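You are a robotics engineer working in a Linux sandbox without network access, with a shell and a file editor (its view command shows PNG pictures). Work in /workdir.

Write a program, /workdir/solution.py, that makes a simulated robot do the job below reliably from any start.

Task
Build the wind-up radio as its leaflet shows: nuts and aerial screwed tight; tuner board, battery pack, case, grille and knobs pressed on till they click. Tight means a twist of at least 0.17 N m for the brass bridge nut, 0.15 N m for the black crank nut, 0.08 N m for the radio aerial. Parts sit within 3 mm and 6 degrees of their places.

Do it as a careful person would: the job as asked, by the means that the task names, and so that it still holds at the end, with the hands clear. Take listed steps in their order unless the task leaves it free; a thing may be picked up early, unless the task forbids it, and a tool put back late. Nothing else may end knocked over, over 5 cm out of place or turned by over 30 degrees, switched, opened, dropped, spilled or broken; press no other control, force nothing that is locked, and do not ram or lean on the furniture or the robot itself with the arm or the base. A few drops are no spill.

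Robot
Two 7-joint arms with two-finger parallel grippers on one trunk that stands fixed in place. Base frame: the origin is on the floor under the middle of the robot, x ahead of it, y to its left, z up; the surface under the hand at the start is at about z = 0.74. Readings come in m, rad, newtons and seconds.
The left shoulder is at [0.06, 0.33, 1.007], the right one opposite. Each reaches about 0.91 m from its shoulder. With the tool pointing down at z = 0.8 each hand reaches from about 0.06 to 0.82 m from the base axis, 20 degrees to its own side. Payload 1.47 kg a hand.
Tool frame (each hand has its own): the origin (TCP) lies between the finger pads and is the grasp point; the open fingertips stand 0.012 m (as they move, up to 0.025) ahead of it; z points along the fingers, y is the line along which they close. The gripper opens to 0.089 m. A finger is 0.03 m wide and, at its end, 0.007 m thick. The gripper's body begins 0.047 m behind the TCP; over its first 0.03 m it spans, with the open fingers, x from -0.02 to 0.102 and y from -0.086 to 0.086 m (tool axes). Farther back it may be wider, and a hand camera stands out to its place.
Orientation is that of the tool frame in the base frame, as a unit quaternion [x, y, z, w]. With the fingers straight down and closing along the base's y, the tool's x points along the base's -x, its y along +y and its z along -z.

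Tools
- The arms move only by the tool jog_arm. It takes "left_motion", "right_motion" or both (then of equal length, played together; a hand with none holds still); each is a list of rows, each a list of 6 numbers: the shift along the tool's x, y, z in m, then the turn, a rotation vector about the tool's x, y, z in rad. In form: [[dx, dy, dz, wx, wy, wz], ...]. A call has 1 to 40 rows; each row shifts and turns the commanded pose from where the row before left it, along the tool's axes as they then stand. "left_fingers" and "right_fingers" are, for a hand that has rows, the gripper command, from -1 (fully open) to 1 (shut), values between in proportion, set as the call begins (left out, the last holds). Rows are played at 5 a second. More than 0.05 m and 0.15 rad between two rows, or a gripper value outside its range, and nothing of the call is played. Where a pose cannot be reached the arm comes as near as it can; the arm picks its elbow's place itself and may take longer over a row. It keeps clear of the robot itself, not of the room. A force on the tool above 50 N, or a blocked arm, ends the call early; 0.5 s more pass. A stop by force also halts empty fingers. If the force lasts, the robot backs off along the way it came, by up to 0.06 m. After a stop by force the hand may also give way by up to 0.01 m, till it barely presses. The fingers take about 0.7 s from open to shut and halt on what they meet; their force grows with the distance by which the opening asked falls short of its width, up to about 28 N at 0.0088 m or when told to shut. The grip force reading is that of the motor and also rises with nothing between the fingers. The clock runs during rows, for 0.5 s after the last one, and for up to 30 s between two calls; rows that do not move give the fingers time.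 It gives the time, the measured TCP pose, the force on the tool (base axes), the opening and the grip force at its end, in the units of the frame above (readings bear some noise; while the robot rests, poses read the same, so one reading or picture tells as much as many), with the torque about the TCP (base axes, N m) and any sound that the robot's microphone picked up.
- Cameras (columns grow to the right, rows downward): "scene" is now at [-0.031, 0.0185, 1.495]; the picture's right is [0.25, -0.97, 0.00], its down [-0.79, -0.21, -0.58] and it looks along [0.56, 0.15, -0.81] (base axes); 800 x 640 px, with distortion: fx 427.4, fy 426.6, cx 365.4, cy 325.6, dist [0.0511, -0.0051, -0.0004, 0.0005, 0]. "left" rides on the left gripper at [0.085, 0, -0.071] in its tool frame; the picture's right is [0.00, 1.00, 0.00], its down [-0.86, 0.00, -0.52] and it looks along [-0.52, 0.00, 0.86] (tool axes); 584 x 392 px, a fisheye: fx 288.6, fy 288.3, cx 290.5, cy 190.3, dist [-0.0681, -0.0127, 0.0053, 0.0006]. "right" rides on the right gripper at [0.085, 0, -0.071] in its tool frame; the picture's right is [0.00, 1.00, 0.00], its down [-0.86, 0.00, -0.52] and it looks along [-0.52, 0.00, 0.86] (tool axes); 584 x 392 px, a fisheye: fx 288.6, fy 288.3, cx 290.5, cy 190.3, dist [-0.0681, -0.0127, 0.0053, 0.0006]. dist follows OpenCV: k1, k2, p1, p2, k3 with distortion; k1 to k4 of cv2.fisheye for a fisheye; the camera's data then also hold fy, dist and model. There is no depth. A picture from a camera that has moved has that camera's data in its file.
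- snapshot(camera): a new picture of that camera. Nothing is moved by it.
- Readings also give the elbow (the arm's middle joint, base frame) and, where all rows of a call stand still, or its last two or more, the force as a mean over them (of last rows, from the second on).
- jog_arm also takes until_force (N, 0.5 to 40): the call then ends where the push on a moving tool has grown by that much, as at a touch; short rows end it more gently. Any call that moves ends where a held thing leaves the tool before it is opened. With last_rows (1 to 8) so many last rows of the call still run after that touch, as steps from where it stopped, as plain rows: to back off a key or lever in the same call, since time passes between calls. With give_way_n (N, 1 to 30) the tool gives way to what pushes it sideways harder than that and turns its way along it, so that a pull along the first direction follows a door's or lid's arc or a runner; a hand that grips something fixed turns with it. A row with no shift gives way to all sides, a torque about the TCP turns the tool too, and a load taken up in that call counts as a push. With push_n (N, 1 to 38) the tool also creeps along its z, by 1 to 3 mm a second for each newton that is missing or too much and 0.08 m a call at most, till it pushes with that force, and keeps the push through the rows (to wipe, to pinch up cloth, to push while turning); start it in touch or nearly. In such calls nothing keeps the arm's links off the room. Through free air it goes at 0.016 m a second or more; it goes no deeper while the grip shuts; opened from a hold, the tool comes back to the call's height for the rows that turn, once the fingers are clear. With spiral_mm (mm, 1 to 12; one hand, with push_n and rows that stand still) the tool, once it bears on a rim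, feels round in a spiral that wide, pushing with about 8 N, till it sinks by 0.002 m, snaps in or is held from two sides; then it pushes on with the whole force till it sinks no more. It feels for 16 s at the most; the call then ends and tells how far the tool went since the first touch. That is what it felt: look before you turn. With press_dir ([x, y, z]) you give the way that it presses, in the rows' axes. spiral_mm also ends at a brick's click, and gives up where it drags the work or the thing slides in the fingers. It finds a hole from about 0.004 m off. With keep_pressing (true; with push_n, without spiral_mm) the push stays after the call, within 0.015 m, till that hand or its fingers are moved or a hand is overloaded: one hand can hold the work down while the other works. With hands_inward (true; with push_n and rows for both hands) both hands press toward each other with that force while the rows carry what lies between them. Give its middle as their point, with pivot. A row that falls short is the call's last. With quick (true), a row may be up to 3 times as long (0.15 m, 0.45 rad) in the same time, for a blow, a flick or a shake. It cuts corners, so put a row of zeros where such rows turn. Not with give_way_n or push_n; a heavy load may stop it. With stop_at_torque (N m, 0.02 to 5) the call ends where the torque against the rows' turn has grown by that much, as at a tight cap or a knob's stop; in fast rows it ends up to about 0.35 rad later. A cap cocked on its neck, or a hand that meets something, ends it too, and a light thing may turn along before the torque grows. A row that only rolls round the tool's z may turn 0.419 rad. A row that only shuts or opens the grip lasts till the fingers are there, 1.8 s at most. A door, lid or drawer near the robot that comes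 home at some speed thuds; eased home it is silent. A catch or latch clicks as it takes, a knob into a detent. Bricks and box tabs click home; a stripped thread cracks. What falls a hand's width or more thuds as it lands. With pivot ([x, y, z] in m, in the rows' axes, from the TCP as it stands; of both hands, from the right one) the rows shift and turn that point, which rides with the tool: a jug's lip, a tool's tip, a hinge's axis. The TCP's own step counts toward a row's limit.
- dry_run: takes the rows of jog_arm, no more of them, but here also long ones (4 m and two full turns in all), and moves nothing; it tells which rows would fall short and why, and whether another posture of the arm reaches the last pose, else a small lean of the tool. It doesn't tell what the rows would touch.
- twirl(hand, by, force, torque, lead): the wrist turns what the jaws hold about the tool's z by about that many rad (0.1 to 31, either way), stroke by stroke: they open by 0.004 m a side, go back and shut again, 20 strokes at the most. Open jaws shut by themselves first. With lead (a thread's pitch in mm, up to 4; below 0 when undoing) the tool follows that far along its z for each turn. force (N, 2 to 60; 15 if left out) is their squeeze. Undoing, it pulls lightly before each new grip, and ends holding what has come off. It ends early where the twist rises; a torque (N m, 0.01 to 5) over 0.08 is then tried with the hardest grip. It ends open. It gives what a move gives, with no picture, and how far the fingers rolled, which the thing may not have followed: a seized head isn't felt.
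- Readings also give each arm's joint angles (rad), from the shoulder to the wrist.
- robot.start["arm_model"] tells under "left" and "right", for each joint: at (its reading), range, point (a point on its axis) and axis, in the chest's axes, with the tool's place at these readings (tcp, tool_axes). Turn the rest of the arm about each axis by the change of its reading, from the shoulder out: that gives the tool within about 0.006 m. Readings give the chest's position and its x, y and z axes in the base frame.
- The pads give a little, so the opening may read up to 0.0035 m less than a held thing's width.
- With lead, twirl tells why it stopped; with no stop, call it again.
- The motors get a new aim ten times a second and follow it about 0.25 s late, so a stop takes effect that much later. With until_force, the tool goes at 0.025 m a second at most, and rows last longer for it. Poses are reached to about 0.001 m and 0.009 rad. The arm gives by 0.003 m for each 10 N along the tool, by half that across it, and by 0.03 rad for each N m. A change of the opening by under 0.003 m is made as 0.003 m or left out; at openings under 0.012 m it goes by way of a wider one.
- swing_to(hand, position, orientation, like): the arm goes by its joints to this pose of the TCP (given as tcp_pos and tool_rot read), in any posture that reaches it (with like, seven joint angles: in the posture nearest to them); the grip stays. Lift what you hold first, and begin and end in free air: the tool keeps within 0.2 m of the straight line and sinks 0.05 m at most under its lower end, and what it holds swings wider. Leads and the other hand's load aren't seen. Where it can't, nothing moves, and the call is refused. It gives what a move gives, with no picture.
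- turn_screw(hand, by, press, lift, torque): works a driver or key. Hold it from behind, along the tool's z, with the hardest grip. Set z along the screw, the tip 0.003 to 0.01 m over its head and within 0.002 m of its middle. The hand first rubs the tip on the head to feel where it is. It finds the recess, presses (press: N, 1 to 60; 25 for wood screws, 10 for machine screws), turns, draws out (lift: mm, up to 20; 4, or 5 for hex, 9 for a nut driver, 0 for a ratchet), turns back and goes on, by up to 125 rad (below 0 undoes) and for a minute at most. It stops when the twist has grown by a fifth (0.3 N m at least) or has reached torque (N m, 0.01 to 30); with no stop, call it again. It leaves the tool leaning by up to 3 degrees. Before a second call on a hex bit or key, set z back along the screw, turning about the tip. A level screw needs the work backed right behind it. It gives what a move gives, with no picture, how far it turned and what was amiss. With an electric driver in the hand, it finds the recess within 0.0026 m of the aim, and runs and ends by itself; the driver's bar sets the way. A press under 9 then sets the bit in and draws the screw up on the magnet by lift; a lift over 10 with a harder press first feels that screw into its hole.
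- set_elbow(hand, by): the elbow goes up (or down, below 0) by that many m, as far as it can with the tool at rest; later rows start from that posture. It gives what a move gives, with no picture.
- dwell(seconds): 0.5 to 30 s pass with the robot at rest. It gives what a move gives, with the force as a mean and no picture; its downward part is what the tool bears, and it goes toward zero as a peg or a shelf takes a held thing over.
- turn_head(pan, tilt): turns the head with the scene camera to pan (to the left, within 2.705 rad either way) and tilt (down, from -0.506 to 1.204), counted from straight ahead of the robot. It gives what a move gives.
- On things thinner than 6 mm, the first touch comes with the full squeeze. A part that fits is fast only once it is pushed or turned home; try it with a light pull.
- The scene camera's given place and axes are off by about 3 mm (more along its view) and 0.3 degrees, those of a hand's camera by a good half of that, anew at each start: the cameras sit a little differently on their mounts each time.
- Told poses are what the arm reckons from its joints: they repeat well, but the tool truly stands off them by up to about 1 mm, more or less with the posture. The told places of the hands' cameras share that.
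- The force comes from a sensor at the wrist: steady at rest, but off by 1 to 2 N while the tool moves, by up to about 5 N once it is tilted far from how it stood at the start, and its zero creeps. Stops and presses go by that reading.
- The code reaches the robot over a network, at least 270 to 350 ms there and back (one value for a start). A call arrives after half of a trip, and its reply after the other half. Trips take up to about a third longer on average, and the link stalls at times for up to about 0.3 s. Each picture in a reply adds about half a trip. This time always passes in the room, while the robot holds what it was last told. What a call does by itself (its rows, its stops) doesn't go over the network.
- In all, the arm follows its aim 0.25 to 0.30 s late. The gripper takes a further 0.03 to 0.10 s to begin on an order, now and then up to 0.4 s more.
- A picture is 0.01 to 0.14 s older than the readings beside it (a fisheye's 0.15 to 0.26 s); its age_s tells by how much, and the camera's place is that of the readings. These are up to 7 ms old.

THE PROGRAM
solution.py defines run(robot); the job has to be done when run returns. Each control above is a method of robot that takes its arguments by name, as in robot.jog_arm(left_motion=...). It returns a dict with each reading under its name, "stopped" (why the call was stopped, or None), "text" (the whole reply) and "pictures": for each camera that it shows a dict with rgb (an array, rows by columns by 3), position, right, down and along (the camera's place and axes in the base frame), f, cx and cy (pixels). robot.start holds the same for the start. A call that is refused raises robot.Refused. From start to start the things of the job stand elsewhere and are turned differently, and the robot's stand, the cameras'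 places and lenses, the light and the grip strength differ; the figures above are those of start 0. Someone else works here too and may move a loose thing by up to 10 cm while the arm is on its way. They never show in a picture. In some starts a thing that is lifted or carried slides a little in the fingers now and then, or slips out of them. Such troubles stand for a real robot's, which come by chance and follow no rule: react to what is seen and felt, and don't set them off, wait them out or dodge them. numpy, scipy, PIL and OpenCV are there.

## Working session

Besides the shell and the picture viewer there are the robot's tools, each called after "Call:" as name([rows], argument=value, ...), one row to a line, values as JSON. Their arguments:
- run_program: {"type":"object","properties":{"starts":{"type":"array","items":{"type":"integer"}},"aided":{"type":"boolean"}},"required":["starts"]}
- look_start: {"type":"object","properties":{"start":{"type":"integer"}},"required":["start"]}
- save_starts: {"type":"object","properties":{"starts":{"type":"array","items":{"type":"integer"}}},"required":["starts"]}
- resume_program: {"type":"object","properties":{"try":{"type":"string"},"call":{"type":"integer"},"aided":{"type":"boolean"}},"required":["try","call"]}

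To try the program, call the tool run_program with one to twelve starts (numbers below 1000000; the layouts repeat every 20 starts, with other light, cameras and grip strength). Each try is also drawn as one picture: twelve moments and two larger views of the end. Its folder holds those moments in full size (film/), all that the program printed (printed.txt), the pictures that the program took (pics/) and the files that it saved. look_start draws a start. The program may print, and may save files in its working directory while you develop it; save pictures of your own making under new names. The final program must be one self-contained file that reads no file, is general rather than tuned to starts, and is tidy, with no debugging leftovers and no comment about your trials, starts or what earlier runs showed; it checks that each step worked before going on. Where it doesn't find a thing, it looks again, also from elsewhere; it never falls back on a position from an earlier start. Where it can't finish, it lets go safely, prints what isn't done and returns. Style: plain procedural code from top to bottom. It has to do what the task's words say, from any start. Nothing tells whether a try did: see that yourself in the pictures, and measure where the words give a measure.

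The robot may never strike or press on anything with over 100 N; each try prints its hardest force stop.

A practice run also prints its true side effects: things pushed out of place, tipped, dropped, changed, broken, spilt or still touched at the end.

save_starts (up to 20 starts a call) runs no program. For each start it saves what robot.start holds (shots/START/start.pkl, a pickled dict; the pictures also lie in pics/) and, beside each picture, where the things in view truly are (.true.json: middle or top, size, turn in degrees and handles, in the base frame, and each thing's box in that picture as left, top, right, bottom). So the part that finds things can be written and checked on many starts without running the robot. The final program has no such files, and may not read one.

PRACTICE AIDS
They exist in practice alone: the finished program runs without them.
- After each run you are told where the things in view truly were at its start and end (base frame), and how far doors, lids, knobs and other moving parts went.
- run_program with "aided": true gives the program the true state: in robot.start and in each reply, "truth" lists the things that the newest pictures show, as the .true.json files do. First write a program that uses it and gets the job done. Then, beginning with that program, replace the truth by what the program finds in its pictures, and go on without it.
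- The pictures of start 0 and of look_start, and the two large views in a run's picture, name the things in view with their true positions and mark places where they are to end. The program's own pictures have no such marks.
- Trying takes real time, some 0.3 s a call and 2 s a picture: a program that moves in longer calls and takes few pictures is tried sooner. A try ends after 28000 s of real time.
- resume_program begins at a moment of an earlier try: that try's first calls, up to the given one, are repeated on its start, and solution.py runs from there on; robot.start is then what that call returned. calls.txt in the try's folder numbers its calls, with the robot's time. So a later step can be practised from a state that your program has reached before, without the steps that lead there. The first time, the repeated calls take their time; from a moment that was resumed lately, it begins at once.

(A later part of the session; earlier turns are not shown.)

```bash
cd /workdir/w && cat src/b_geom.py src/c_fit.py
```

```text
# ---------------------------------------------------------------------------------------------------- geometry


def rot(vector):
    return Rotation.from_rotvec(vector).as_matrix()


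def rotvec(matrix):
    return Rotation.from_matrix(matrix[:3, :3]).as_rotvec()


def frame(place=(0, 0, 0), axes=np.eye(3)):
    pose = np.eye(4)
    pose[:3, :3], pose[:3, 3] = axes, place
    return pose


def inverse(pose):
    return frame(-pose[:3, :3].T @ pose[:3, 3], pose[:3, :3].T)


def carry(pose, points):
    return np.asarray(points) @ pose[:3, :3].T + pose[:3, 3]


def shifted(pose, by):
    return frame(pose[:3, 3] + by, pose[:3, :3])


def raised(pose, by):
    return shifted(pose, by * UP)


def turned(pose, vector, about):
    turn = rot(vector)
    return frame(turn @ (pose[:3, 3] - about) + about, turn @ pose[:3, :3])


def length(vectors):
    return np.linalg.norm(vectors, axis=-1)


def unit(vectors):
    return vectors / (length(vectors)[..., None] + 1e-12)


def tilt(pose):
    return np.arccos(np.clip(pose[2, 2], -1, 1))


def slab(start, step, low, high):
    first, second = (low - start) / step, (high - start) / step
    return np.minimum(first, second), np.maximum(first, second)


def cast(solids, starts, directions):
    """How far each ray goes until it meets a solid (inf where it doesn't), and that solid's stuff."""
    boxy, x, y, z0, z1, a, b, stuff = solids.T
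    ox, oy, oz = starts[..., 0:1] - x, starts[..., 1:2] - y, starts[..., 2:3]
    dx, dy, dz = (directions[..., i:i + 1] + 1e-9 for i in range(3))
    slope = np.where(boxy, 0, (b - a) / (z1 - z0))
    radius, growth = a + slope * (oz - z0), slope * dz
    square, mixed = dx * dx + dy * dy - growth * growth + 1e-12, ox * dx + oy * dy - radius * growth
    spread = mixed * mixed - square * (ox * ox + oy * oy - radius * radius)
    root = np.sqrt(np.maximum(spread, 0))
    enter, leave = (-mixed - root) / square, (-mixed + root) / square
    enter = np.where(spread < 0, np.inf, np.where((square < 0) & (growth < 0), -np.inf, enter))
    leave = np.where((square < 0) & (growth > 0), np.inf, leave)
    if boxy.any():
        (x_in, x_out), (y_in, y_out) = slab(ox, dx, -a, a), slab(oy, dy, -b, b)
        enter, leave = np.where(boxy, np.maximum(x_in, y_in), enter), np.where(boxy, np.minimum(x_out, y_out), leave)
    z_in, z_out = slab(oz, dz, z0, z1)
    enter, leave = np.maximum(enter, z_in), np.minimum(leave, z_out)
    distance = np.where((enter <= leave) & (leave > 0), enter, np.inf)
    return distance.min(-1), stuff[distance.argmin(-1)].astype(int)


def cast_at(solids, pose, starts, directions):
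    return cast(solids, carry(inverse(pose), starts), directions @ pose[:3, :3])


def clearance(solids, points):
    """About how far each point is from the nearest solid (below 0 inside it)."""
    boxy, x, y, z0, z1, a, b, _ = solids.T
    dx, dy, z = np.abs(points[..., 0:1] - x), np.abs(points[..., 1:2] - y), points[..., 2:3]
    aside = np.where(boxy, np.maximum(dx - a, dy - b), np.hypot(dx, dy) - a - (b - a) * np.clip((z - z0) / (z1 - z0), 0, 1))
    return np.maximum(aside, np.maximum(z0 - z, z - z1)).min(-1)


def edges(solids, step, eye=None):
    """Points along the solids' edges and the edges' directions; with an eye also the outlines of round sides."""
    points, directions = [], []

    def line(start, end):
        count = int(np.clip(length(np.subtract(end, start)) / step, 1, 40))
        points.append(start + (np.arange(count)[:, None] + 0.5) / count * np.subtract(end, start))
        directions.append(np.tile(unit(np.subtract(end, start)), (count, 1)))

    for boxy, x, y, z0, z1, a, b, _ in solids.astype(float):
        if boxy:
            corners = [(x - a, y - b), (x + a, y - b), (x + a, y + b), (x - a, y + b)]
            for here, there in zip(corners, corners[1:] + corners[:1]):
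                line((*here, z0), (*there, z0))
                line((*here, z1), (*there, z1))
                line((*here, z0), (*here, z1))
            continue
        for radius, z in ((a, z0), (b, z1)):
            angle = np.linspace(0, 2 * np.pi, int(np.clip(2 * np.pi * radius / step, 8, 60)), endpoint=False)
            cos, sin, zero = np.cos(angle), np.sin(angle), 0 * angle
            points.append(np.stack([x + radius * cos, y + radius * sin, z + zero], 1))
            directions.append(np.stack([-sin, cos, zero], 1))
        if eye is not None:
            ratio = (a + (b - a) * (eye[2] - z0) / (z1 - z0)) / np.hypot(eye[0] - x, eye[1] - y)
            for side in (-1, 1) if abs(ratio) < 1 else ():
                angle = np.arctan2(eye[1] - y, eye[0] - x) + side * np.arccos(ratio)
                cos, sin = 1.002 * np.cos(angle), 1.002 * np.sin(angle)
                line((x + a * cos, y + a * sin, z0), (x + b * cos, y + b * sin, z1))
    return np.concatenate(points), np.concatenate(directions)


HULLS = {kind: edges(solids, 4 * MM)[0] for kind, solids in SHAPES.items()}
MIDDLES = {kind: (hull.min(0) + hull.max(0)) / 2 for kind, hull in HULLS.items()}
RADII = {kind: length(hull - MIDDLES[kind]).max() for kind, hull in HULLS.items()}
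ROUND = {kind for kind, solids in SHAPES.items() if not solids[:, :3].any()}


def middle(kind, pose):
    return carry(pose, MIDDLES[kind])


def bottom(kind, pose):
    return carry(pose, HULLS[kind])[:, 2].min()


def resting(kind, axes, place, floor):
    """The pose with these axes, the middle over the place and the lowest point on the floor."""
    pose = frame(-axes @ MIDDLES[kind] + [place[0], place[1], 0], axes)
    return raised(pose, floor - bottom(kind, pose))


CAMERA = frame([0.0851, 0, -0.0712], rot([0, -0.5434, 0]) @ rot([0, 0, np.pi / 2]))


def tip_reach(width):
    """How far the fingertips stand ahead of the tool's origin at this opening."""
    return 0.025 - 0.013 * ((width - 0.012) / 0.077) ** 2


def fingers(width):
    """The two fingers as solids in the tool's frame."""
    half, tip = width / MM / 2, tip_reach(width) / MM
    return np.array([solid for side in (-1, 1) for solid in (
        block("black", 29.4, 7.8, tip - 38.5, tip - 2.1, y=side * (half + 4.1)),
        block("black", 20, 4.5, tip - 40, tip - 13, y=side * (half + 10.2)))])


def knuckles(width):
    """What lies behind the fingers, generously, as solids in the tool's frame."""
    half, tip = width / MM / 2, tip_reach(width) / MM
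    return np.array([block("white", 50, 110, -80, -44)] + [solid for side in (-1, 1) for solid in (
        block("black", 31, 22, -70, tip - 38, y=side * (half + 11)),
        block("black", 24, 42, -70, tip - 50, y=side * (half + 35)))])


# ---------------------------------------------------------------------------------------------------- seeing


def pixels(view, points):
    """Where points show in a hand camera's picture."""
    local = (points - view.eye) @ view.axes.T
    aside = np.hypot(local[..., 0], local[..., 1]) + 1e-12
    angle = np.arctan2(aside, local[..., 2])
    bent = angle * np.polyval([*view.dist[::-1], 1], angle * angle)
    return local[..., :2] * (bent / aside)[..., None] * view.focus + view.centre


def sight_lines(view, places):
    """The directions in which these places of the picture lie."""
    flat = (places - view.centre) / view.focus
    bent = angle = np.minimum(length(flat) + 1e-12, 1.1)
    for _ in range(8):
        angle = bent / np.polyval([*view.dist[::-1], 1], angle * angle)
    return np.concatenate([unit(flat) * np.sin(angle)[..., None], np.cos(angle)[..., None]], -1) @ view.axes


def in_picture(view, places):
    high, wide = view.rgb.shape[:2]
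    return ((places[..., 1] > 4) & (places[..., 1] < high - 5) & (length(places - view.centre) < wide / 2 - 12))


def sample(image, places):
    places = places.astype(np.float32).reshape(len(places), -1, 2)
    return cv2.remap(image, places[..., 0], places[..., 1], cv2.INTER_LINEAR, borderMode=cv2.BORDER_REPLICATE)


def unhidden(view, points, screens, slack=0.3 * MM):
    """Which points no screen (solids and their pose) hides from the camera."""
    distance = length(points - view.eye)
    lines = (points - view.eye) / distance[:, None]
    seen = np.ones(len(points), bool)
    for solids, pose in screens:
        seen &= cast_at(solids, pose, view.eye, lines)[0] > distance - slack
    return seen


def find_edges(view, solids, pose, screens, reach):
    """For the solids' edges in sight: the points, the normals in the picture, how far along them (px) the picture's
    own edges lie, and how clear those are (0 to 1)."""
    step = 3 * length(pose[:3, 3] - view.eye) / view.focus[0]
    points, directions = edges(solids, step, carry(inverse(pose), view.eye))
    points, directions = carry(pose, points), directions @ pose[:3, :3].T
    keep = in_picture(view, pixels(view, points))
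    keep[keep] = unhidden(view, points[keep], [(solids, pose), *screens])
    points, directions = points[keep], directions[keep]
    if len(points) == 0:
        return points, points[:, :2], points[:, 0], points[:, 0]
    places = pixels(view, points)
    along = unit(pixels(view, points + 1e-4 * directions) - places)
    normals = along[:, ::-1] * [1, -1]
    offsets = np.arange(-reach - 1.5, reach + 1.6, 0.5)
    profile = sum(sample(view.rgb, (places + aside * along)[:, None] + offsets[:, None] * normals[:, None])
                  for aside in (-1, 0, 1)) / 3
    change = length(profile[:, 4:] - profile[:, :-4])
    peak = (change[:, 1:-1] >= change[:, :-2]) & (change[:, 1:-1] > change[:, 2:])
    merit = peak * np.sqrt(change[:, 1:-1]) * np.exp(-(offsets[3:-3] / reach) ** 2)
    best, rows = merit.argmax(1) + 1, np.arange(len(points))
    before, top, after = (change[rows, best + i] for i in (-1, 0, 1))
    gap = offsets[best + 2] + np.clip(0.25 * (after - before) / (2 * top - before - after + 1e-9), -0.25, 0.25)
    return points, normals, gap, (merit.max(1) > 0) * top ** 2 / (top ** 2 + 0.06 ** 2)


def fit(solids, pose, views, spread, screens=(), axes=np.eye(3), reaches=(6, 4, 3, 2, 2)):
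    """Moves the solids till their edges lie on those of the pictures.

    spread tells how far the pose may be off, along and about the given axes. Gives the pose and the share of the
    edges that were found where they should be."""
    pivot = edges(solids, 0.01)[0].mean(0)
    guess, share = pose, 0.0
    for reach in reaches:
        centre, rows, gaps, clarity = carry(pose, pivot), [], [], []
        for view in views:
            points, normals, gap, clear = find_edges(view, solids, pose, [*view.screens, *screens], reach)
            places = pixels(view, points)
            slopes = np.stack([((pixels(view, points + 1e-5 * axis) - places) * normals).sum(1) for axis in np.eye(3)], 1)
            rows.append(np.hstack([slopes @ axes, np.cross(points - centre, slopes) @ axes]) / 1e-5 * spread)
            gaps.append(gap)
            clarity.append(clear)
        rows, gaps, clarity = np.concatenate(rows), np.concatenate(gaps), np.concatenate(clarity)
        if len(gaps) < 12:
            return pose, 0.0
        drift = np.concatenate([(centre - carry(guess, pivot)) @ axes, rotvec(pose @ inverse(guess)) @ axes]) / spread
        step = np.zeros(6)
        for _ in range(5):
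            weight = min(1.0, 40 / len(gaps)) * clarity / (1 + ((gaps - rows @ step) / (reach / 4)) ** 2)
            step = np.linalg.solve(rows.T * weight @ rows + np.eye(6), rows.T * weight @ gaps - drift)
        share = np.mean(clarity * (np.abs(gaps - rows @ step) < 0.8))
        step *= spread
        pose = shifted(turned(pose, axes @ step[3:], centre), axes @ step[:3])
    return pose, share


def make_view(picture, width, offset):
    """A hand camera's picture with all that is needed to measure in it; offset corrects the camera's place."""
    left, _, right = np.linalg.svd(np.array([picture["right"], picture["down"], picture["along"]]))
    tool = frame(picture["position"], (left @ right).T) @ inverse(CAMERA)
    return SimpleNamespace(rgb=picture["rgb"].astype(np.float32) / 255, axes=left @ right, tool=tool,
                           eye=picture["position"] + tool[:3, :3] @ offset, dist=np.array(picture["dist"]),
                           focus=np.array([picture["f"], picture["fy"]]),
                           centre=np.array([picture["cx"], picture["cy"]]) - 0.5,
                           width=width, screens=[(np.vstack([fingers(width), knuckles(width)]), tool)])


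def camera_error(view):
    """How far the camera truly sits from where the view has it (tool axes), by the fingers in its picture."""
    bare = SimpleNamespace(**{**vars(view), "screens": [(knuckles(view.width), view.tool)]})
    pose, _ = fit(fingers(view.width), view.tool, [bare], np.array([3 * MM] * 3 + [1e-5] * 3),
                  reaches=(10, 8, 6, 4, 3, 2, 2))
    return (view.tool[:3, 3] - pose[:3, 3]) @ view.tool[:3, :3]
```

```bash
cd /workdir/w && cat src/d_find.py
```

```text
# ---------------------------------------------------------------------------------------------------- finding

CELL = 2 * MM
CORNER = np.array([-0.1, -0.9])
GROUND = np.stack(np.meshgrid(np.arange(620), np.arange(1000), indexing="ij"), -1) * CELL + CORNER
FURNISHINGS = ("chassis", "case", "rack", "leaflet")
AERIAL_IN_RACK = frame([0.1, 0.052, 5 * MM])
LEAFLET_LEAN = np.radians(60)
TWINS = {"chassis": [2], "case": [2], "rack": [2], "bridge": [2], "tuner": [2], "battery": [0]}
TELLTALES = {"drum": ["grey", "brass"], "speaker": ["black", "steel"], "dynamo": ["black", "steel", "brass"],
             "aerial": ["black"], "tuner": ["green"]}
# The ways in which a thing rests on a flat top, as turns in degrees about its x and y.
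RESTS = {"dynamo": [(0, 90), (0, 128), (0, 180)], "red gear": [(0, 64), (0, 180)], "drum": [(0, 105)],
         "cream gear": [(0, 46), (0, 125), (0, 180)], "spacer": [(0, 90)], "speaker": [(0, 74), (0, 180)],
         "knob": [(0, 90), (0, 180)], "brass nut": [(0, 90), (0, 180)], "black nut": [(0, 90), (0, 180)],
         "grille": [(0, 180)], "aerial": [(0, 93)], "crank": [(90, 0), (-90, 0), (0, 160)],
         "tuner": [(109, 0), (-101, 0), (0, 90), (0, -90)], "battery": [(0, 90), (90, 0), (0, 180)], "bridge": [(90, 0)]}


def cells(points):
    index = np.rint((points[..., :2] - CORNER) / CELL).astype(int)
    return np.clip(index[..., 0], 0, GROUND.shape[0] - 1), np.clip(index[..., 1], 0, GROUND.shape[1] - 1)


def shades(view):
    """Brightness, redness and blueness of the view's rays, as logarithms beside those of the bare table near them."""
    rgb = cv2.GaussianBlur(view.rgb, (0, 0), 0.7)[::2, ::2]
    mix = np.array([[1 / 3, 1 / 3, 1 / 3], [1, -1, 0], [0, -1, 1]], np.float32).T
    logs = np.log(rgb + 0.02)[::2, ::2]
    bare = ((view.stuff == STUFFS.index("table")) & (view.depth > 0)).reshape(view.size)[::2, ::2, None]
    table = np.log([0.66, 0.58, 0.44])
    for step, spread in enumerate([*np.linspace([0.3, 0.12, 0.15], [0.2, 0.03, 0.04], 5),
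                                   *np.linspace([0.2, 0.03, 0.035], [0.1, 0.025, 0.03], 4)]):
        weight = bare * np.exp(-0.5 * length((logs - table) @ mix / spread) ** 2)[..., None]
        sums = np.concatenate([weight * logs, weight], -1).astype(np.float32)
        sums = sums.mean((0, 1)) if step < 5 else cv2.GaussianBlur(sums, (0, 0), 31 - 3 * step)
        table = (sums[..., :3] + 0.01 * table) / (sums[..., 3:] + 0.01)
    table = cv2.resize(np.exp(table).astype(np.float32) - 0.02, view.size[::-1])
    return (np.log(rgb / table + 0.12) @ mix).reshape(-1, 3)


def colour_odds(shade):
    """For each shade and each stuff, how well they go together."""
    odds = []
    for rows in COLOURS.values():
        rows = np.array(rows, np.float32) / 100
        spread = rows[:, [4, 5, 5]]
        apart = sum(((shade[:, i, None] - rows[:, i + 1]) / spread[:, i]) ** 2 for i in range(3))
        odds.append((1 + apart / 8) ** -5.5 @ (rows[:, 0] / spread.prod(1)))
    return np.stack(odds, 1) + 1


def blank(view, rays, spread):
    view.depth[cv2.dilate(np.uint8(rays).reshape(view.size), np.ones((spread, spread))).ravel() > 0] = 0


def paint(view, kind, pose):
    """Notes in the view which of its rays this thing accounts for. The leaflet's pictures count for nothing."""
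    if kind == "leaflet":
        blank(view, np.isfinite(cast_at(SHAPES[kind], pose, view.eye, view.lines)[0]), 9)
        foot = (view.eye[:2] + view.lines[:, :2] * view.depth[:, None] - pose[:2, 3]) @ unit(pose[:2, :2].T).T
        return blank(view, (np.abs(foot[:, 0]) < 0.225) & (foot[:, 1] > -0.075) & (view.stuff == STUFFS.index("table")), 3)
    way = middle(kind, pose) - view.eye
    cone = np.sqrt(1 - (RADII[kind] / length(way)) ** 2) if length(way) > RADII[kind] else -1
    rays = np.flatnonzero((view.lines @ unit(way) > cone) & (view.depth > 0))
    distance, stuff = cast_at(SHAPES[kind], pose, view.eye, view.lines[rays])
    front = distance < view.depth[rays]
    view.depth[rays[front]] = distance[front]
    view.stuff[rays[front]] = stuff[front]


def study(view, table, things):
    """Casts a ray through every second pixel, and notes what is known to lie there and what the colour says."""
    places = np.stack(np.meshgrid(np.arange(0.0, view.rgb.shape[1], 2), np.arange(0.0, view.rgb.shape[0], 2)), -1)
    view.size, places = places.shape[:2], places.reshape(-1, 2)
    view.lines = sight_lines(view, places).astype(np.float32)
    view.depth = (TABLE - 5 * MM - view.eye[2]) / np.minimum(view.lines[:, 2], -0.01)
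    on_table = table[cells(view.eye + view.lines * view.depth[:, None])]
    view.stuff = np.where(on_table, STUFFS.index("table"), STUFFS.index("room"))
    view.depth[~on_table] = 1
    view.depth[~in_picture(view, places)] = 0
    for screen in view.screens:
        blank(view, np.isfinite(cast_at(*screen, view.eye, view.lines)[0]), 3)
    for thing in things:
        paint(view, thing.kind, thing.pose)
    shade = shades(view)
    steepness = cv2.morphologyEx(shade.reshape(*view.size, 3), cv2.MORPH_GRADIENT, cv2.getStructuringElement(1, (3, 3)))
    view.odds, view.purity = colour_odds(shade), 0.2 + 0.8 / (1 + (length(steepness).ravel() / 0.35) ** 2)


def gains(view, rays=slice(None), stuffs=slice(None)):
    """How much better each stuff would explain these rays' colours than what is known to lie there, or anything.

    Steel may mirror any colour, so little speaks against it."""
    odds = view.odds[rays]
    others = np.take_along_axis(odds, view.stuff[rays, None], 1) + 0.5 * odds.mean(1, keepdims=True)
    least = np.float32([-0.5 if stuff == "steel" else -2.5 for stuff in STUFFS])
    return np.clip(np.log(odds[:, stuffs] / others), least[stuffs], 2.5)


def from_above(views, values, height):
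    """The mean of the views' values (one for each ray) over every second cell of the ground."""
    total = weight = 1e-9
    for view, value in zip(views, values):
        if getattr(view, "height", None) != height:
            points = np.insert(GROUND[::2, ::2], 2, TABLE + height, -1)
            view.height, view.ground = height, pixels(view, points) / 2
            view.nearness = in_picture(view, 2 * view.ground) / length(points - view.eye) ** 4
        seen = (view.depth > 0).astype(np.float32)
        both = sample(np.stack([seen * value, seen], 1).reshape(*view.size, 2).astype(np.float32), view.ground)
        total, weight = total + both[..., 0] * view.nearness, weight + both[..., 1] * view.nearness
    return total / (weight + 1)


def find_table(views):
    """The cells of the ground that the table top covers."""
    for view in views:
        study(view, (GROUND[..., 0] > 0.25) & (length(GROUND) < 0.9), [])
    likeness = [np.log(view.odds[:, STUFFS.index("table")] / view.odds[:, STUFFS.index("room")]) for view in views]
    top = cv2.morphologyEx(np.uint8(from_above(views, likeness, 0) > 1), cv2.MORPH_OPEN, np.ones((7, 7)))
    outline = max(cv2.findContours(top, cv2.RETR_EXTERNAL, cv2.CHAIN_APPROX_NONE)[0], key=cv2.contourArea)
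    return cv2.fillConvexPoly(np.zeros(GROUND.shape[:2], np.uint8), 2 * cv2.convexHull(outline), 1) > 0


def open_ground(table, leaflet):
    """Where on the ground loose things are looked for: not at the table's far edges, nor behind the leaflet."""
    rows, columns = np.nonzero(table)
    allowed = np.zeros_like(table)
    allowed[max(rows.min() - 10, 0):rows.max() - 30, columns.min() + 12:columns.max() - 30] = True
    if leaflet:
        across, along = np.moveaxis((GROUND - leaflet.pose[:2, 3]) @ unit(leaflet.pose[:2, :2].T).T, -1, 0)
        allowed &= (np.abs(across) > 0.225 + np.maximum(along, 0) / 2) | (along < -0.085)
    return allowed


def likely_places(kind, views, allowed, count):
    """The places on the ground where most unexplained colour of this kind of thing shows."""
    stuffs = [STUFFS.index(stuff) for stuff in TELLTALES.get(kind, [STUFFS[int(SHAPES[kind][0, 7])]])]
    votes = from_above(views, [np.maximum(gains(view, stuffs=stuffs).max(1), -0.1) * view.purity * (
        (view.stuff != STUFFS.index("room")) | (kind == "tuner")) for view in views], 0.018)
    reach = np.sort(np.ptp(HULLS[kind], axis=0))[1] / (6 * CELL)
    votes = cv2.GaussianBlur(votes, (0, 0), reach) - cv2.GaussianBlur(np.maximum(votes, 0), (0, 0), 2.5 * reach)
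    votes *= allowed[::2, ::2]
    votes[votes < widened(votes, max(2 * reach, 5) * CELL)] = 0
    best = np.argsort(-votes.ravel())[:count]
    return GROUND[::2, ::2].reshape(-1, 2)[best[votes.ravel()[best] > max(votes.max() / 8, 0)]]


def evidence(views, centre, radius, count):
    """About count rays that pass near the centre: their starts, directions, depths, gains and the areas they stand for."""
    bundles = []
    for view in views:
        way = centre - view.eye
        rays = np.flatnonzero(view.lines @ unit(way) > length(way) / np.hypot(length(way), 1.1 * radius))
        seen = np.sum(view.depth[rays] > 0) * (2 * length(way) / view.focus[0] / radius) ** 2 / np.pi
        bundles.append((min(seen, 1) ** 2 / length(way), view, rays[view.depth[rays] > 0], length(way)))
    bundles = [bundle for bundle in sorted(bundles, key=lambda bundle: -bundle[0])[:4] if len(bundle[2])]
    columns = []
    for _, view, rays, distance in bundles:
        some = np.random.default_rng(0).permutation(rays)[:count // len(bundles)]
        area = (2 * distance / view.focus[0]) ** 2 * len(rays) / len(some) / len(bundles)
        columns.append((np.tile(view.eye, (len(some), 1)), view.lines[some], view.depth[some], gains(view, some),
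                        area * view.purity[some]))
    return [np.concatenate(column).astype(np.float32) for column in zip(*columns)]


def merits(kind, poses, rays):
    """For each pose, the gain summed over the area that the thing would cover, and that area."""
    if not rays:
        return np.zeros(len(poses)), np.zeros(len(poses))
    starts, directions, depths, gain, areas = rays
    poses = poses.astype(np.float32)
    distance, stuff = cast(SHAPES[kind], (starts - poses[:, None, :3, 3]) @ poses[:, :3, :3], directions @ poses[:, :3, :3])
    covered = (distance < depths + 3 * MM) * areas
    return (covered * gain[np.arange(len(gain)), stuff]).sum(1), covered.sum(1)


def rests(kind):
    return rot(np.radians([(x, y, 0) for x, y in [(0, 0), *RESTS.get(kind, [])]]))


def attitudes(kind):
    """A spread of the ways in which this kind of thing may lie."""
    if kind == "leaflet":
        return np.array([rot([0, 0, yaw - np.pi / 2]) @ rot([LEAFLET_LEAN, 0, 0]) for yaw in np.linspace(-0.4, 0.4, 9)])
    return np.array([rot([0, 0, yaw]) @ rest for rest in rests(kind) for yaw in np.linspace(
        0, 2 * np.pi, 4 if kind in ROUND and abs(rest[2, 2]) > 0.99 else 16, endpoint=False)])


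def poses_at(kind, axes, places):
    """Poses with these axes, and with the middle over and the lowest point as high as these places."""
    hull = HULLS[kind] - MIDDLES[kind]
    poses = np.tile(np.eye(4), (len(axes), 1, 1))
    poses[:, :3, :3] = axes
    poses[:, :3, 3] = places - axes @ MIDDLES[kind] - np.outer((axes[:, 2] @ hull.T).min(1), UP)
    return poses


def search(kind, views, place):
    """The few poses that suit the colours best for a thing that lies about here, by trial and selection."""
    random = np.random.default_rng(1)
    slim = np.ptp(HULLS[kind], axis=0).max() > 0.06
    rays = evidence(views, place + UP * min(RADII[kind], 0.03) * 0.6, (1.5 if slim else 1.3) * RADII[kind] + 6 * MM,
                    2000 if slim else 700)
    axes = attitudes(kind)
    places = place + axes @ MIDDLES[kind] * [1, 1, 0] * (kind == "tuner")
    loose = kind not in FURNISHINGS
    for size, keep in zip((1, 0.8, 0.6, 0.45, 0.3, 0.2, 0.12), (32, 16, 10, 6, 4, 3, 3)):
        brood = (len(axes), max((150 if loose else 70) // len(axes), 3))
        scatter = size * random.normal(size=(6, *brood)) * (np.arange(brood[1]) > 0)
        scatter[[2, 3, 4]] *= loose * (size < 1) * (random.random(brood) < 0.5)
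        moves = scatter[:3].transpose(1, 2, 0) * [0.25 * RADII[kind], 0.25 * RADII[kind], 6 * MM]
        turns = scatter[3:].transpose(1, 2, 0) * [0.3, 0.3, 0.25]
        axes = (rot(turns.reshape(-1, 3)).reshape(*brood, 3, 3) @ axes[:, None]).reshape(-1, 3, 3)
        places = (places[:, None] + moves).reshape(-1, 3)
        merit = merits(kind, poses_at(kind, axes, places), rays)[0].reshape(brood)
        best = (merit.argmax(1) + np.arange(brood[0]) * brood[1])[np.argsort(-merit.max(1))[:keep]]
        axes, places = axes[best], places[best]
    return poses_at(kind, axes, places), merit.max()


def heights(things, margin=0):
    """How high each cell of the ground is built up."""
    top = np.full(GROUND.shape[:2], TABLE, np.float32)
    for thing in things:
        (left, right), (low, high) = cells(np.percentile(carry(thing.pose, HULLS[thing.kind]), [0, 100], axis=0))
        patch = np.s_[max(left - 1, 0):right + 2, max(low - 1, 0):high + 2]
        drop = cast_at(SHAPES[thing.kind], thing.pose, np.insert(GROUND[patch], 2, 1.5, -1), -UP)[0]
        top[patch] = np.maximum(top[patch], 1.5 - drop)
        points = carry(thing.pose, HULLS[thing.kind])
        np.maximum.at(top, cells(points), points[:, 2].astype(np.float32))
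    return widened(top, margin)


def widened(field, margin):
    size = 2 * int(round(margin / CELL)) + 1
    return cv2.dilate(field, cv2.getStructuringElement(cv2.MORPH_ELLIPSE, (size, size)))


def settled(kind, pose, floors):
    """The pose tipped into the nearest ways of resting, each set on the nearest floor."""
    ups = rests(kind)[:, 2]
    if kind in ROUND:
        ups = ups @ rot([0, 0, np.arctan2(pose[2, 1], pose[2, 0]) + np.pi]).T
    poses = []
    for up in ups[sorted({0, *np.argsort(-ups @ pose[2, :3])[:2]})]:
        axis = np.cross(pose[:3, :3] @ up, UP) + 1e-9 * pose[:3, 0] * [1, 1, 0]
        angle = np.arctan2(length(axis), up @ pose[2, :3])
        if angle < 1.2 or up[2] > 0.99:
            level = turned(pose, unit(axis) * angle, middle(kind, pose))
            poses.append(raised(level, min(np.subtract(floors, bottom(kind, level)), key=abs)))
    return poses


def refine(kind, pose, views, others):
    """Fits a roughly known pose to the edges, and settles it on a floor where that fits as well.

    Gives the thing, with its merit and the share of its edges that were found."""
    centre = middle(kind, pose)
    rays = evidence(views, centre, RADII[kind] + 5 * MM, 4000)
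    views = sorted((view for view in views if in_picture(view, pixels(view, centre))),
                   key=lambda view: length(view.eye - centre))[:5]
    screens = [(SHAPES[other.kind], other.pose) for other in others
               if length(middle(other.kind, other.pose) - centre) < RADII[other.kind] + RADII[kind] + 0.05]
    flat = np.array([8 * MM, 8 * MM, 0.5 * MM, 1e-4, 1e-4, 0.1])
    starts = [pose] + [turned(pose, np.pi * pose[:3, axis], centre) for axis in TWINS.get(kind, [])]
    if kind == "leaflet" or not views:
        tries = [(pose, 0.5 * bool(kind == "leaflet"), 1)]
    elif kind in FURNISHINGS:
        tries = [(*fit(SHAPES[kind], start, views, flat, screens, reaches=(12, 8, 6, 4, 3, 2)), 1) for start in starts]
    else:
        tries = []
        for start in starts:
            tries.append((*fit(SHAPES[kind], start, views, np.array([5 * MM] * 3 + [0.2] * 3), screens), 1))
            for level in settled(kind, tries[-1][0], floors_at(kind, centre, others)):
                tries.append((*fit(SHAPES[kind], level, views, flat, screens, reaches=(6, 4, 3, 2, 2)),
                              1.3 if tilt(level) < 0.01 else 1.15))
    poses, shares, bonus = map(np.array, zip(*tries))
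    gain, area = merits(kind, poses, rays)
    merit = (gain + 5 * area * (shares - 0.35)) * bonus
    best = merit.argmax()
    return SimpleNamespace(kind=kind, pose=poses[best], merit=merit[best], share=shares[best],
                           colour=gain[best] / (area[best] + 1e-9))


def floors_at(kind, place, others):
    """The heights on which a thing may rest about here: the table, or the rack's top, rails or holes."""
    for rack in others:
        if rack.kind == "rack" and (np.abs((place[:2] - rack.pose[:2, 3]) @ rack.pose[:2, :2]) < [0.135, 0.09]).all():
            return TABLE + MM * np.array({"bridge": [26, 14.3], "speaker": [14.3, 5], "aerial": [14.3, 5]}.get(kind, [14.3]))
    return [TABLE]


def offers(kind, views, allowed, others):
    """What the views offer as a thing of this kind at its likeliest places."""
    trials = [search(kind, views, np.append(place, floors_at(kind, place, others)[0]))
              for place in likely_places(kind, views, allowed, 2 if kind in FURNISHINGS else 4)]
    least = max([merit for _, merit in trials] + [0]) / 4 - 2e-5
    poses = [poses[0] for poses, merit in trials if merit > least]
    if kind == "aerial":
        poses += [other.pose @ AERIAL_IN_RACK for other in others if other.kind == "rack"]
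    return [refine(kind, pose, views, others) for pose in poses]


def colour(thing, views):
    """How well the colours speak for the thing, given what is already known to lie there."""
    gain, area = merits(thing.kind, thing.pose[None], evidence(views, middle(thing.kind, thing.pose), RADII[thing.kind], 3000))
    return gain[0] / (area[0] + 1e-9)


def identify(kinds, views, allowed, things):
    """Adds to the things those of these kinds that the views show. Where two claim one place, the better fit has it.

    Gives the kinds that are still missing."""
    kinds = list(kinds)
    claims = [claim for kind in dict.fromkeys(kinds) for claim in offers(kind, views, allowed, things)]
    for claim in sorted(claims, key=lambda claim: -claim.merit):
        if claim.kind in kinds and credible(claim) and colour(claim, views) > claim.colour / 2 - 0.1:
            kinds.remove(claim.kind)
            things.append(claim)
            for view in views:
                paint(view, claim.kind, claim.pose)
    return kinds


def credible(thing):
    """Whether enough of a thing's colours and edges were seen. The rack and the aerial show few of either."""
    return thing.share > 0.2 and thing.colour + 5 * thing.share > (2.4 if thing.kind in ("rack", "aerial") else 3.3)
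```

```bash
cd /workdir/w && cat src/e_arm.py lib.py t6.py t17.py
```

```text
# ---------------------------------------------------------------------------------------------------- the arms

HANDS = ("left", "right")
SHOULDERS = {"left": np.array([0.06, 0.33, 1.007]), "right": np.array([0.06, -0.33, 1.007])}
MIRRORED = {"left": np.array([-1, 1, -1, 1, -1, 1, -1]), "right": np.ones(7)}
JOINT_LIMITS = np.array([[-2.95, -1.9, -2.95, 0.1, -2.95, -1.55, -2.95], [2.95, 1.95, 2.95, 3.0, 2.95, 3.0, 2.95]])
UPPER_ARM, FOREARM, WRIST = (0.293, 0.0525), (0.3425, 0.0775), (0.2469, 0.076)
ARM_RADIUS = 0.07
OPEN = 0.0888
GAP = 5 * MM


class Trouble(Exception):
    """Something didn't go as planned, so that the program has to look and plan afresh."""


def pointing(yaw, lean=0.0):
    """The tool's axes with its camera on the side of yaw, and the fingers leaning from straight down toward it."""
    return rot([0, 0, yaw]) @ rot([0, -lean, 0]) @ np.diag([1.0, -1.0, -1.0])


def dot(first, second):
    return np.einsum("...i,...i->...", first, second)


def postures(job, hand, tools, ground, rolls=59):
    """The easiest joint angles for each pose of the tool, and their strain (inf where the arm can't get there).

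    For each angle of the last joint the others follow in closed form."""
    roll = np.linspace(-2.9, 2.9, rolls)
    x, y, z, place = (tools[:, None, :3, i] for i in range(4))
    crank = np.sin(roll)[:, None] * y - np.cos(roll)[:, None] * x
    hinge = np.cross(z, crank)
    reach = place + WRIST[1] * crank - WRIST[0] * z - SHOULDERS[hand]
    span, way = length(reach), unit(reach)
    upper, lower = np.hypot(*UPPER_ARM), np.hypot(*FOREARM)
    bend = np.arccos(np.clip((span ** 2 - upper ** 2 - lower ** 2) / (2 * upper * lower), -1, 1))
    rise = np.arctan2(lower * np.sin(bend), upper + lower * np.cos(bend))
    first = rise + np.arctan2(*UPPER_ARM[::-1])
    second = bend - rise + np.arctan2(*FOREARM[::-1])
    across = hinge - dot(way, hinge)[..., None] * way
    swivel = -dot(way, hinge) / (np.tan(second) * length(across) + 1e-12)
    below = np.cross(way, unit(across))
    below *= np.where(below[..., 2:] > 0, -1, 1) * np.sqrt(1 - np.clip(swivel, -1, 1) ** 2)[..., None]
    inward = np.clip(swivel, -1, 1)[..., None] * unit(across) + below
    pivot = np.cross(way, inward)
    upper_axis = np.cos(first)[..., None] * way - np.sin(first)[..., None] * inward
    lower_axis = np.cos(second)[..., None] * way + np.sin(second)[..., None] * inward
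    twist = np.arctan2(pivot[..., 2], -np.cross(pivot, upper_axis)[..., 2])
    side = np.where(np.abs(twist) > np.pi / 2, -1, 1)
    joints = np.stack([np.arctan2(side * upper_axis[..., 1], side * upper_axis[..., 0]),
                       side * np.arccos(np.clip(upper_axis[..., 2], -1, 1)), np.arctan(np.tan(twist)), first + second,
                       np.arctan2(-dot(hinge, np.cross(pivot, lower_axis)), dot(hinge, pivot)),
                       np.arctan2(-dot(crank, lower_axis), dot(z, lower_axis)), roll + 0 * span], -1)
    elbow = SHOULDERS[hand] + upper * (np.cos(rise)[..., None] * way - np.sin(rise)[..., None] * inward)
    wrist = SHOULDERS[hand] + reach
    possible = ((np.abs(swivel) < 1) & (span < upper + lower - 0.012) & (arm_room(job, elbow, wrist, ground) > 0)
                & ((joints > JOINT_LIMITS[0]) & (joints < JOINT_LIMITS[1])).all(-1))
    strain = np.where(possible, 2 * pivot[..., 2] ** 2 + 0.15 * joints[..., 4] ** 2 + (np.maximum(span - 0.59, 0) / 0.04) ** 2
                      + 6 * np.maximum(np.abs(roll) - 2.4, 0) ** 2 + (np.maximum(0.26 - span, 0) / 0.04) ** 2, np.inf)
    return joints[np.arange(len(tools)), strain.argmin(1)] * MIRRORED[hand], strain.min(1)


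def limb(job, hand, joints):
    """The tool's pose, the elbow and the wrist at these joint angles."""
    model = job.robot.start["arm_model"][hand]
    moved, points = frame(job.reading["chest position"]), []
    for point, axis, change in zip(np.array(model["point"]), unit(np.array(model["axis"])), joints - model["at"]):
        points.append(carry(moved, point))
        moved = moved @ turned(np.eye(4), axis * change, point)
    return moved @ frame(model["tcp"], np.transpose(model["tool_axes"])), points[3], points[5]


def terrain(job, without=None):
    """The heights of all that stands about, widened by 2, 7 and 16 mm for the hand and by its radius for the arm."""
    top = heights([thing for thing in job.things if thing is not without and thing is not job.held])
    return [widened(top, margin * MM) for margin in (2, 7, 16)] + [cv2.dilate(top, np.ones((51, 51)))]


def above(field, points):
    return points[..., 2] - field[cells(points)]


def arm_room(job, elbow, wrist, ground):
    """How far the arm stays from the wall beside the table, and from what stands on the table."""
    return np.minimum.reduce([elbow[..., 1] - job.wall, wrist[..., 1] - job.wall, above(ground[3], wrist),
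                              above(ground[3], (elbow + 2 * wrist) / 3), above(ground[3], elbow)]) - ARM_RADIUS


def lattice(solids, step):
    """Points all over the faces of these blocks."""
    points = []
    for _, x, y, z0, z1, a, b, _ in solids:
        low, high = np.array([x - a, y - b, z0]), np.array([x + a, y + b, z1])
        grid = np.stack(np.meshgrid(*(np.linspace(0, 1, int(size / step) + 2) for size in high - low)), -1).reshape(-1, 3)
        points.append(low + grid[(grid % 1 == 0).any(1)] * (high - low))
    return np.concatenate(points)


@functools.cache
def hand_points(width, gap=GAP):
    """Points on the fingers, from where they hold this width to where they have let it go, and on the rest of the hand."""
    half, tip, gap = width / MM / 2, tip_reach(width) / MM, gap / MM
    tips = [solid for side in (-1, 1) for solid in (
        block("black", 29.4, 7.8 + gap, tip - 38, tip, y=side * (half + 3.9 + gap / 2)),
        block("black", 20, 0, tip - 38, tip - 13, y=side * (half + gap + 12.5)))]
    rest = [block("black", 24, 2 * (half + gap + 20), -47, tip - 40, y=0), block("black", 24, 2 * half + 2 * gap + 100, -80, tip - 55),
            block("white", 42, 106, -110, -47), block("white", 78, 104, -170, -110), block("white", 90, 90, -250, -170),
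            block("black", 20, 28, -125, -75, x=-48), block("black", 36, 46, -110, -57, x=84),
            block("black", 46, 40, -170, -90, x=43)]
    rest = lattice(rest, 14 * MM)
    return lattice(tips, 6.5 * MM), rest[(np.abs(rest[:, 1]) > width / 2) | (rest[:, 2] < -46 * MM)]


def skin(solids):
    """Points on the solids' edges, and all over their flat faces."""
    return np.concatenate([edges(solids, 10 * MM)[0], *(lattice([solid], 20 * MM) for solid in solids if solid[0])])


SKINS = {kind: skin(solids) for kind, solids in SHAPES.items()}


def placed(poses, points):
    return points @ poses[:, :3, :3].transpose(0, 2, 1) + poses[:, None, :3, 3]


def crowding(job, tools, width, ground):
    """For each pose of the tool, how near the hand comes to other things: 0 if not at all, inf if it would touch."""
    tips, rest = (placed(tools, points) for points in hand_points(width))
    touching = (above(ground[0], tips).min(1) < 0.9 * MM) | (above(ground[1], rest).min(1) < 4 * MM)
    return np.where(touching | (rest[..., 1].min(1) < job.wall + 0.015), np.inf,
                    0.8 * (above(ground[1], tips).min(1) < 0) + 0.3 * (above(ground[2], tips).min(1) < 0)
                    + 0.6 * (above(ground[2], rest).min(1) < 9 * MM))


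def act(job, control, **arguments):
    """Works one of the robot's controls and notes the readings."""
    try:
        job.reading.update(getattr(job.robot, control)(**arguments))
    except job.robot.Refused as refusal:
        raise Trouble(f"the arm refused: {refusal}") from None
    if job.held and opening(job, job.held.hand) < job.held.width / 2:
        thing, job.held = job.held, None
        thing.pose, thing.sure = raised(tool(job, thing.hand) @ thing.in_hand, 0), False
        raise Trouble(f"the {thing.kind} slipped out of the fingers")


def tool(job, hand):
    return frame(job.reading[f"{hand}_tcp_pos"], Rotation.from_quat(job.reading[f"{hand}_tool_rot"]).as_matrix())


def opening(job, hand):
    return job.reading[f"{hand}_grip_width"]


def between(start, end, count, turn=None):
    """Evenly spaced poses on the straight way from start to end, without the start."""
    turn = rotvec(end @ inverse(start)) if turn is None else turn
    return [frame(start[:3, 3] + share * (end - start)[:3, 3], rot(share * turn) @ start[:3, :3])
            for share in np.arange(1, count + 1) / count]


def straight(start, end, step=0.04):
    return between(start, end, int(max(length((end - start)[:3, 3]) / step, length(rotvec(end @ inverse(start))) / 0.13)) + 1)


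def follow(job, hand, start, poses, width=None, **options):
    """Moves the hand, which stands at start, through the poses; width sets the fingers as it begins."""
    steps = [inverse(before) @ after for before, after in zip([start, *poses], poses)]
    rows = [[*step[:3, 3], *rotvec(step)] for step in steps]
    if width is not None:
        options[f"{hand}_fingers"] = float(np.clip(1 - 2 * width / OPEN, -1, 1))
    for first in range(0, len(rows), 40):
        act(job, "jog_arm", **{f"{hand}_motion": np.array(rows[first:first + 40]).tolist()}, **options)
        if job.reading["stopped"]:
            return False
    return True


def move(job, hand, goal, step=0.04, **options):
    """Moves the hand straight to the pose. Tells whether nothing stopped it."""
    return follow(job, hand, tool(job, hand), straight(tool(job, hand), goal, step), **options)


def set_fingers(job, hand, width):
    follow(job, hand, np.eye(4), [np.eye(4)], width)


def arrived(job, hand, goal):
    error = inverse(goal) @ tool(job, hand)
    return length(error[:3, 3]) < 6 * MM and length(rotvec(error)) < 0.05


def headroom(job, hand, tools, ground):
    """How far the hand and its load stay above everything at these poses of the tool."""
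    points = [*hand_points(round(opening(job, hand), 2), 0.0)]
    if job.held and job.held.hand == hand:
        points.append(carry(job.held.in_hand, SKINS[job.held.kind]))
    points = placed(np.array(tools), np.concatenate(points))
    return min(above(ground[2], points).min(), points[..., 1].min() - job.wall)


def glide(job, hand, goal, ground):
    """Takes the hand up, straight across as low as is clear, and down to the goal. Tells whether the arm can."""
    here = tool(job, hand)
    turn = rotvec(goal @ inverse(here))
    for turn in (turn, turn - 2 * np.pi * unit(turn)):
        count = int(max(length((goal - here)[:3, 3]) / 0.04, length(turn) / 0.13)) + 1
        for height in min(here[2, 3], goal[2, 3]) + np.arange(0, 0.3, 0.015):
            start, end = (raised(pose, max(height - pose[2, 3], 0)) for pose in (here, goal))
            way = [start, *between(start, end, count, turn)]
            if headroom(job, hand, way, ground) > 0.012:
                break
        else:
            continue
        joints, strain = postures(job, hand, np.array(way), ground)
        leaps = np.abs(np.diff([job.reading[f"{hand}_joint angles"], *joints], axis=0))[:, [4, 6]]
        if np.isfinite(strain).all() and leaps.max() < 1.5 and max(pose[2, 2] for pose in way) < -0.3:
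            follow(job, hand, here, straight(here, start) + way + [end] + straight(end, goal))
            return arrived(job, hand, goal)
    return False


def swing(job, hand, goal, ground):
    """Takes the hand up till the way is clear, by its joints over the goal, and down to it."""
    here = tool(job, hand)
    joints = np.array(job.reading[f"{hand}_joint angles"])
    least = min(arm_room(job, *limb(job, hand, joints)[1:], ground), 0) - 5 * MM
    for height in min(here[2, 3], goal[2, 3]) + np.arange(0, 0.36, 0.03):
        start, end = (raised(pose, max(height - pose[2, 3], 0)) for pose in (here, goal))
        (lifted, last), strain = postures(job, hand, np.array([start, end]), ground, 233)
        standing = postures(job, hand, here[None], ground, 233)
        rise = lifted - standing[0][0]
        first = joints + (rise if np.isfinite(strain[0] + standing[1][0]) and np.abs(rise).max() < 1 else 0)
        tools, elbows, wrists = map(np.array, zip(*(limb(job, hand, angles) for angles in np.linspace(first, last, 16))))
        if np.isfinite(strain[1]) and headroom(job, hand, tools, ground) > 0.025 and arm_room(job, elbows, wrists, ground).min() > least:
            if start[2, 3] > here[2, 3]:
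                move(job, hand, start)
            act(job, "swing_to", hand=hand, position=end[:3, 3].tolist(),
                orientation=Rotation.from_matrix(end[:3, :3]).as_quat().tolist(), like=last.tolist())
            if end[2, 3] > goal[2, 3] and arrived(job, hand, end):
                move(job, hand, goal)
            return arrived(job, hand, goal)
    return False


PARKED = {"left": frame([0.27, 0.52, 1.08], pointing(0.9)), "right": frame([0.3, -0.29, 1.1], pointing(-0.2))}
READY = {"left": frame([0.42, 0.3, 1.08], pointing(0)), "right": frame([0.42, -0.18, 1.08], pointing(0))}


def park(job, hand):
    if not arrived(job, hand, PARKED[hand]):
        travel(job, hand, PARKED[hand], make_way=False)


def travel(job, hand, goal, make_way=True):
    """Takes the hand through free air to the goal, once the other one is out of the way. A load is kept low."""
    if make_way:
        park(job, HANDS[hand == "left"])
    ground = terrain(job)
    near = length((goal - tool(job, hand))[:3, 3]) < 0.12 and length(rotvec(goal @ inverse(tool(job, hand)))) < 0.6
    ways = (glide, swing) if near or job.held else (swing, glide)
    if any(way(job, hand, goal, ground) for way in ways):
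        return
    if not (any(way(job, hand, READY[hand], ground) for way in ways) and any(way(job, hand, goal, ground) for way in ways)):
        raise Trouble("the hand found no way")
import glob,sys,os,pickle,json,time
for _f in sorted(glob.glob('/workdir/w/src/*.py')): exec(compile(open(_f).read(),_f,'exec'))
from PIL import Image
from geo import sheet
np.set_printoptions(precision=2,suppress=True,linewidth=170)
def shotview(x,off=np.zeros(3),own=True):
    v=make_view(x['pic'],x['w'],off); v.told=frame(*x['tool']); v.tag=x['tag']; v.name=x['name']; v.hand=x.get('hand'); v.width=x['w']; return v
def truth(s):
    return json.load(open(f'/workdir/shots/{s%20}/pics/000_scene.true.json'))['things']
KIND={'radio chassis':'chassis','spring drum':'drum','cream gear':'cream gear','red gear':'red gear','small dynamo':'dynamo','white spacer':'spacer','blue gear bridge':'bridge','small loudspeaker':'speaker','yellow crank':'crank','brass bridge nut':'brass nut','tuner board':'tuner','green battery pack':'battery','teal radio case':'case','speaker grille':'grille'}
def truepose(t):
    k=KIND[t['name']]; R=rot([0,0,np.radians(t['yaw'])]); return k,frame(np.array(t['centre'])-R@MIDDLES[k],R)
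def overlay(v,items,z=3,pad=12,gamma=.7,crop=True,size=None):
    im=(255*np.clip(v.rgb,0,1)**gamma).astype(np.uint8); P=[]
    for solids,pose in items:
        pts,_=edges(solids,.0015,carry(inverse(pose),v.eye)); pts=carry(pose,pts)
        pts=pts[unhidden(v,pts,[(solids,pose)])]; P.append(pixels(v,pts))
    P=np.concatenate(P) if P else np.zeros((0,2)); x0=y0=0
    if crop and len(P):
        c=(P.min(0)+P.max(0))/2; h=(P.max(0)-P.min(0))/2+pad
        if size: h=h.max()*np.ones(2); z=size/2/h[0]
        x0,y0=c-h; W,H=(2*h*z).astype(int)
    else: W,H=int(im.shape[1]*z),int(im.shape[0]*z)
    im=cv2.warpAffine(im,np.array([[z,0,-x0*z],[0,z,-y0*z]],float),(int(W),int(H)),flags=cv2.INTER_CUBIC)
    for p in P: cv2.circle(im,(int((p[0]-x0)*z*16),int((p[1]-y0)*z*16)),12,(255,0,255),-1,cv2.LINE_AA,4)
    return im
from ba import *
ORDER=['bridge','battery','tuner','red gear','knob','knob','crank','speaker','drum','grille','cream gear','dynamo','brass nut','brass nut','spacer','spacer','black nut','aerial']
for s in map(int,sys.argv[1:]):
    V=[v for v in load('005',s) if v.tag=='survey']; t00=time.time()
    table=find_table(V)
    for v in V: study(v,table,[])
    T=[(truepose(t)[0],t) for t in truth(s)]; found=[]
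    identify(['leaflet'],V,table,found); allowed=open_ground(table,found[0])
    m0=identify(['case','chassis','rack'],V,allowed,found)
    for v in V: study(v,table,found)
    free=lambda:allowed&(heights([f for f in found if f.kind!='rack'],.004)==np.float32(TABLE)); m1=identify(ORDER,V,free(),found); m2=identify(m1,V,free(),found); m1=list(m2); m2=identify(m1,V,free(),found)
    L=pickle.load(open(f'lab{s}.pkl','rb'))[1]
    for f in found:
        k,P=f.kind,f.pose
        t=min([t for t in L if t.kind==k],key=lambda t:length(middle(k,P)-middle(k,t.pose))); d=middle(k,P)-middle(k,t.pose); a=np.degrees(np.arccos(np.clip(P[:3,2]@t.pose[:3,2],-1,1)) if k in ROUND or k=='battery' else length(rotvec(P@inverse(t.pose))))
        if k in('spacer','battery'): a=min(a,180-a)
        e=((d*1e3).round(),round(a)); bad=k!='leaflet' and (length(d)>.0035 or a>6)
        if bad or f.colour+5*f.share<3.6-(k in('aerial','rack')) or len(sys.argv)==2: print(s,k,round(f.merit*1e6),'q %.2f sh %.2f'%(f.colour,f.share),'tilt %d'%np.degrees(tilt(P)),*e,'BAD'*bool(bad))
    print(s,'took %.0f'%(time.time()-t00),'missing',m0,m1,m2); pickle.dump(found,open(f'/tmp/found{s}.pkl','wb'))
from lib import *
import dev0
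d=pickle.load(open('../shots/0/start.pkl','rb')); table,th=pickle.load(open('lab0.pkl','rb'))
job=SimpleNamespace(robot=SimpleNamespace(start=d),reading=d,things=th,held=None,wall=-.45)
t0=time.time(); g=terrain(job); print('terrain',time.time()-t0)
for h in HANDS:
    T=np.array([PARKED[h],READY[h],tool(job,h),frame([.5,0,.8],pointing(1,.5)),frame([.5,0,.8],pointing(-2,-.5))])
    q,c=postures(job,h,T,g,233)
    for a,b,x in zip(T,q,c):
        P,e,w=limb(job,h,b); print(h,b,'%.2f'%x,(P-a)[:3,3]*1e3,np.degrees(length(rotvec(P@inverse(a)))).round(1),e,w)
    print(d[h+'_joint angles'],d[h+'_elbow'],limb(job,h,np.array(d[h+'_joint angles']))[1:])
T=np.array([frame([.5,0,.8],pointing(y,.5)) for y in np.linspace(0,6,1000)]); t0=time.time(); postures(job,'left',T,g); print(time.time()-t0); t0=time.time(); crowding(job,T,.02,g); print(time.time()-t0,[len(x) for x in hand_points(.02)])
```

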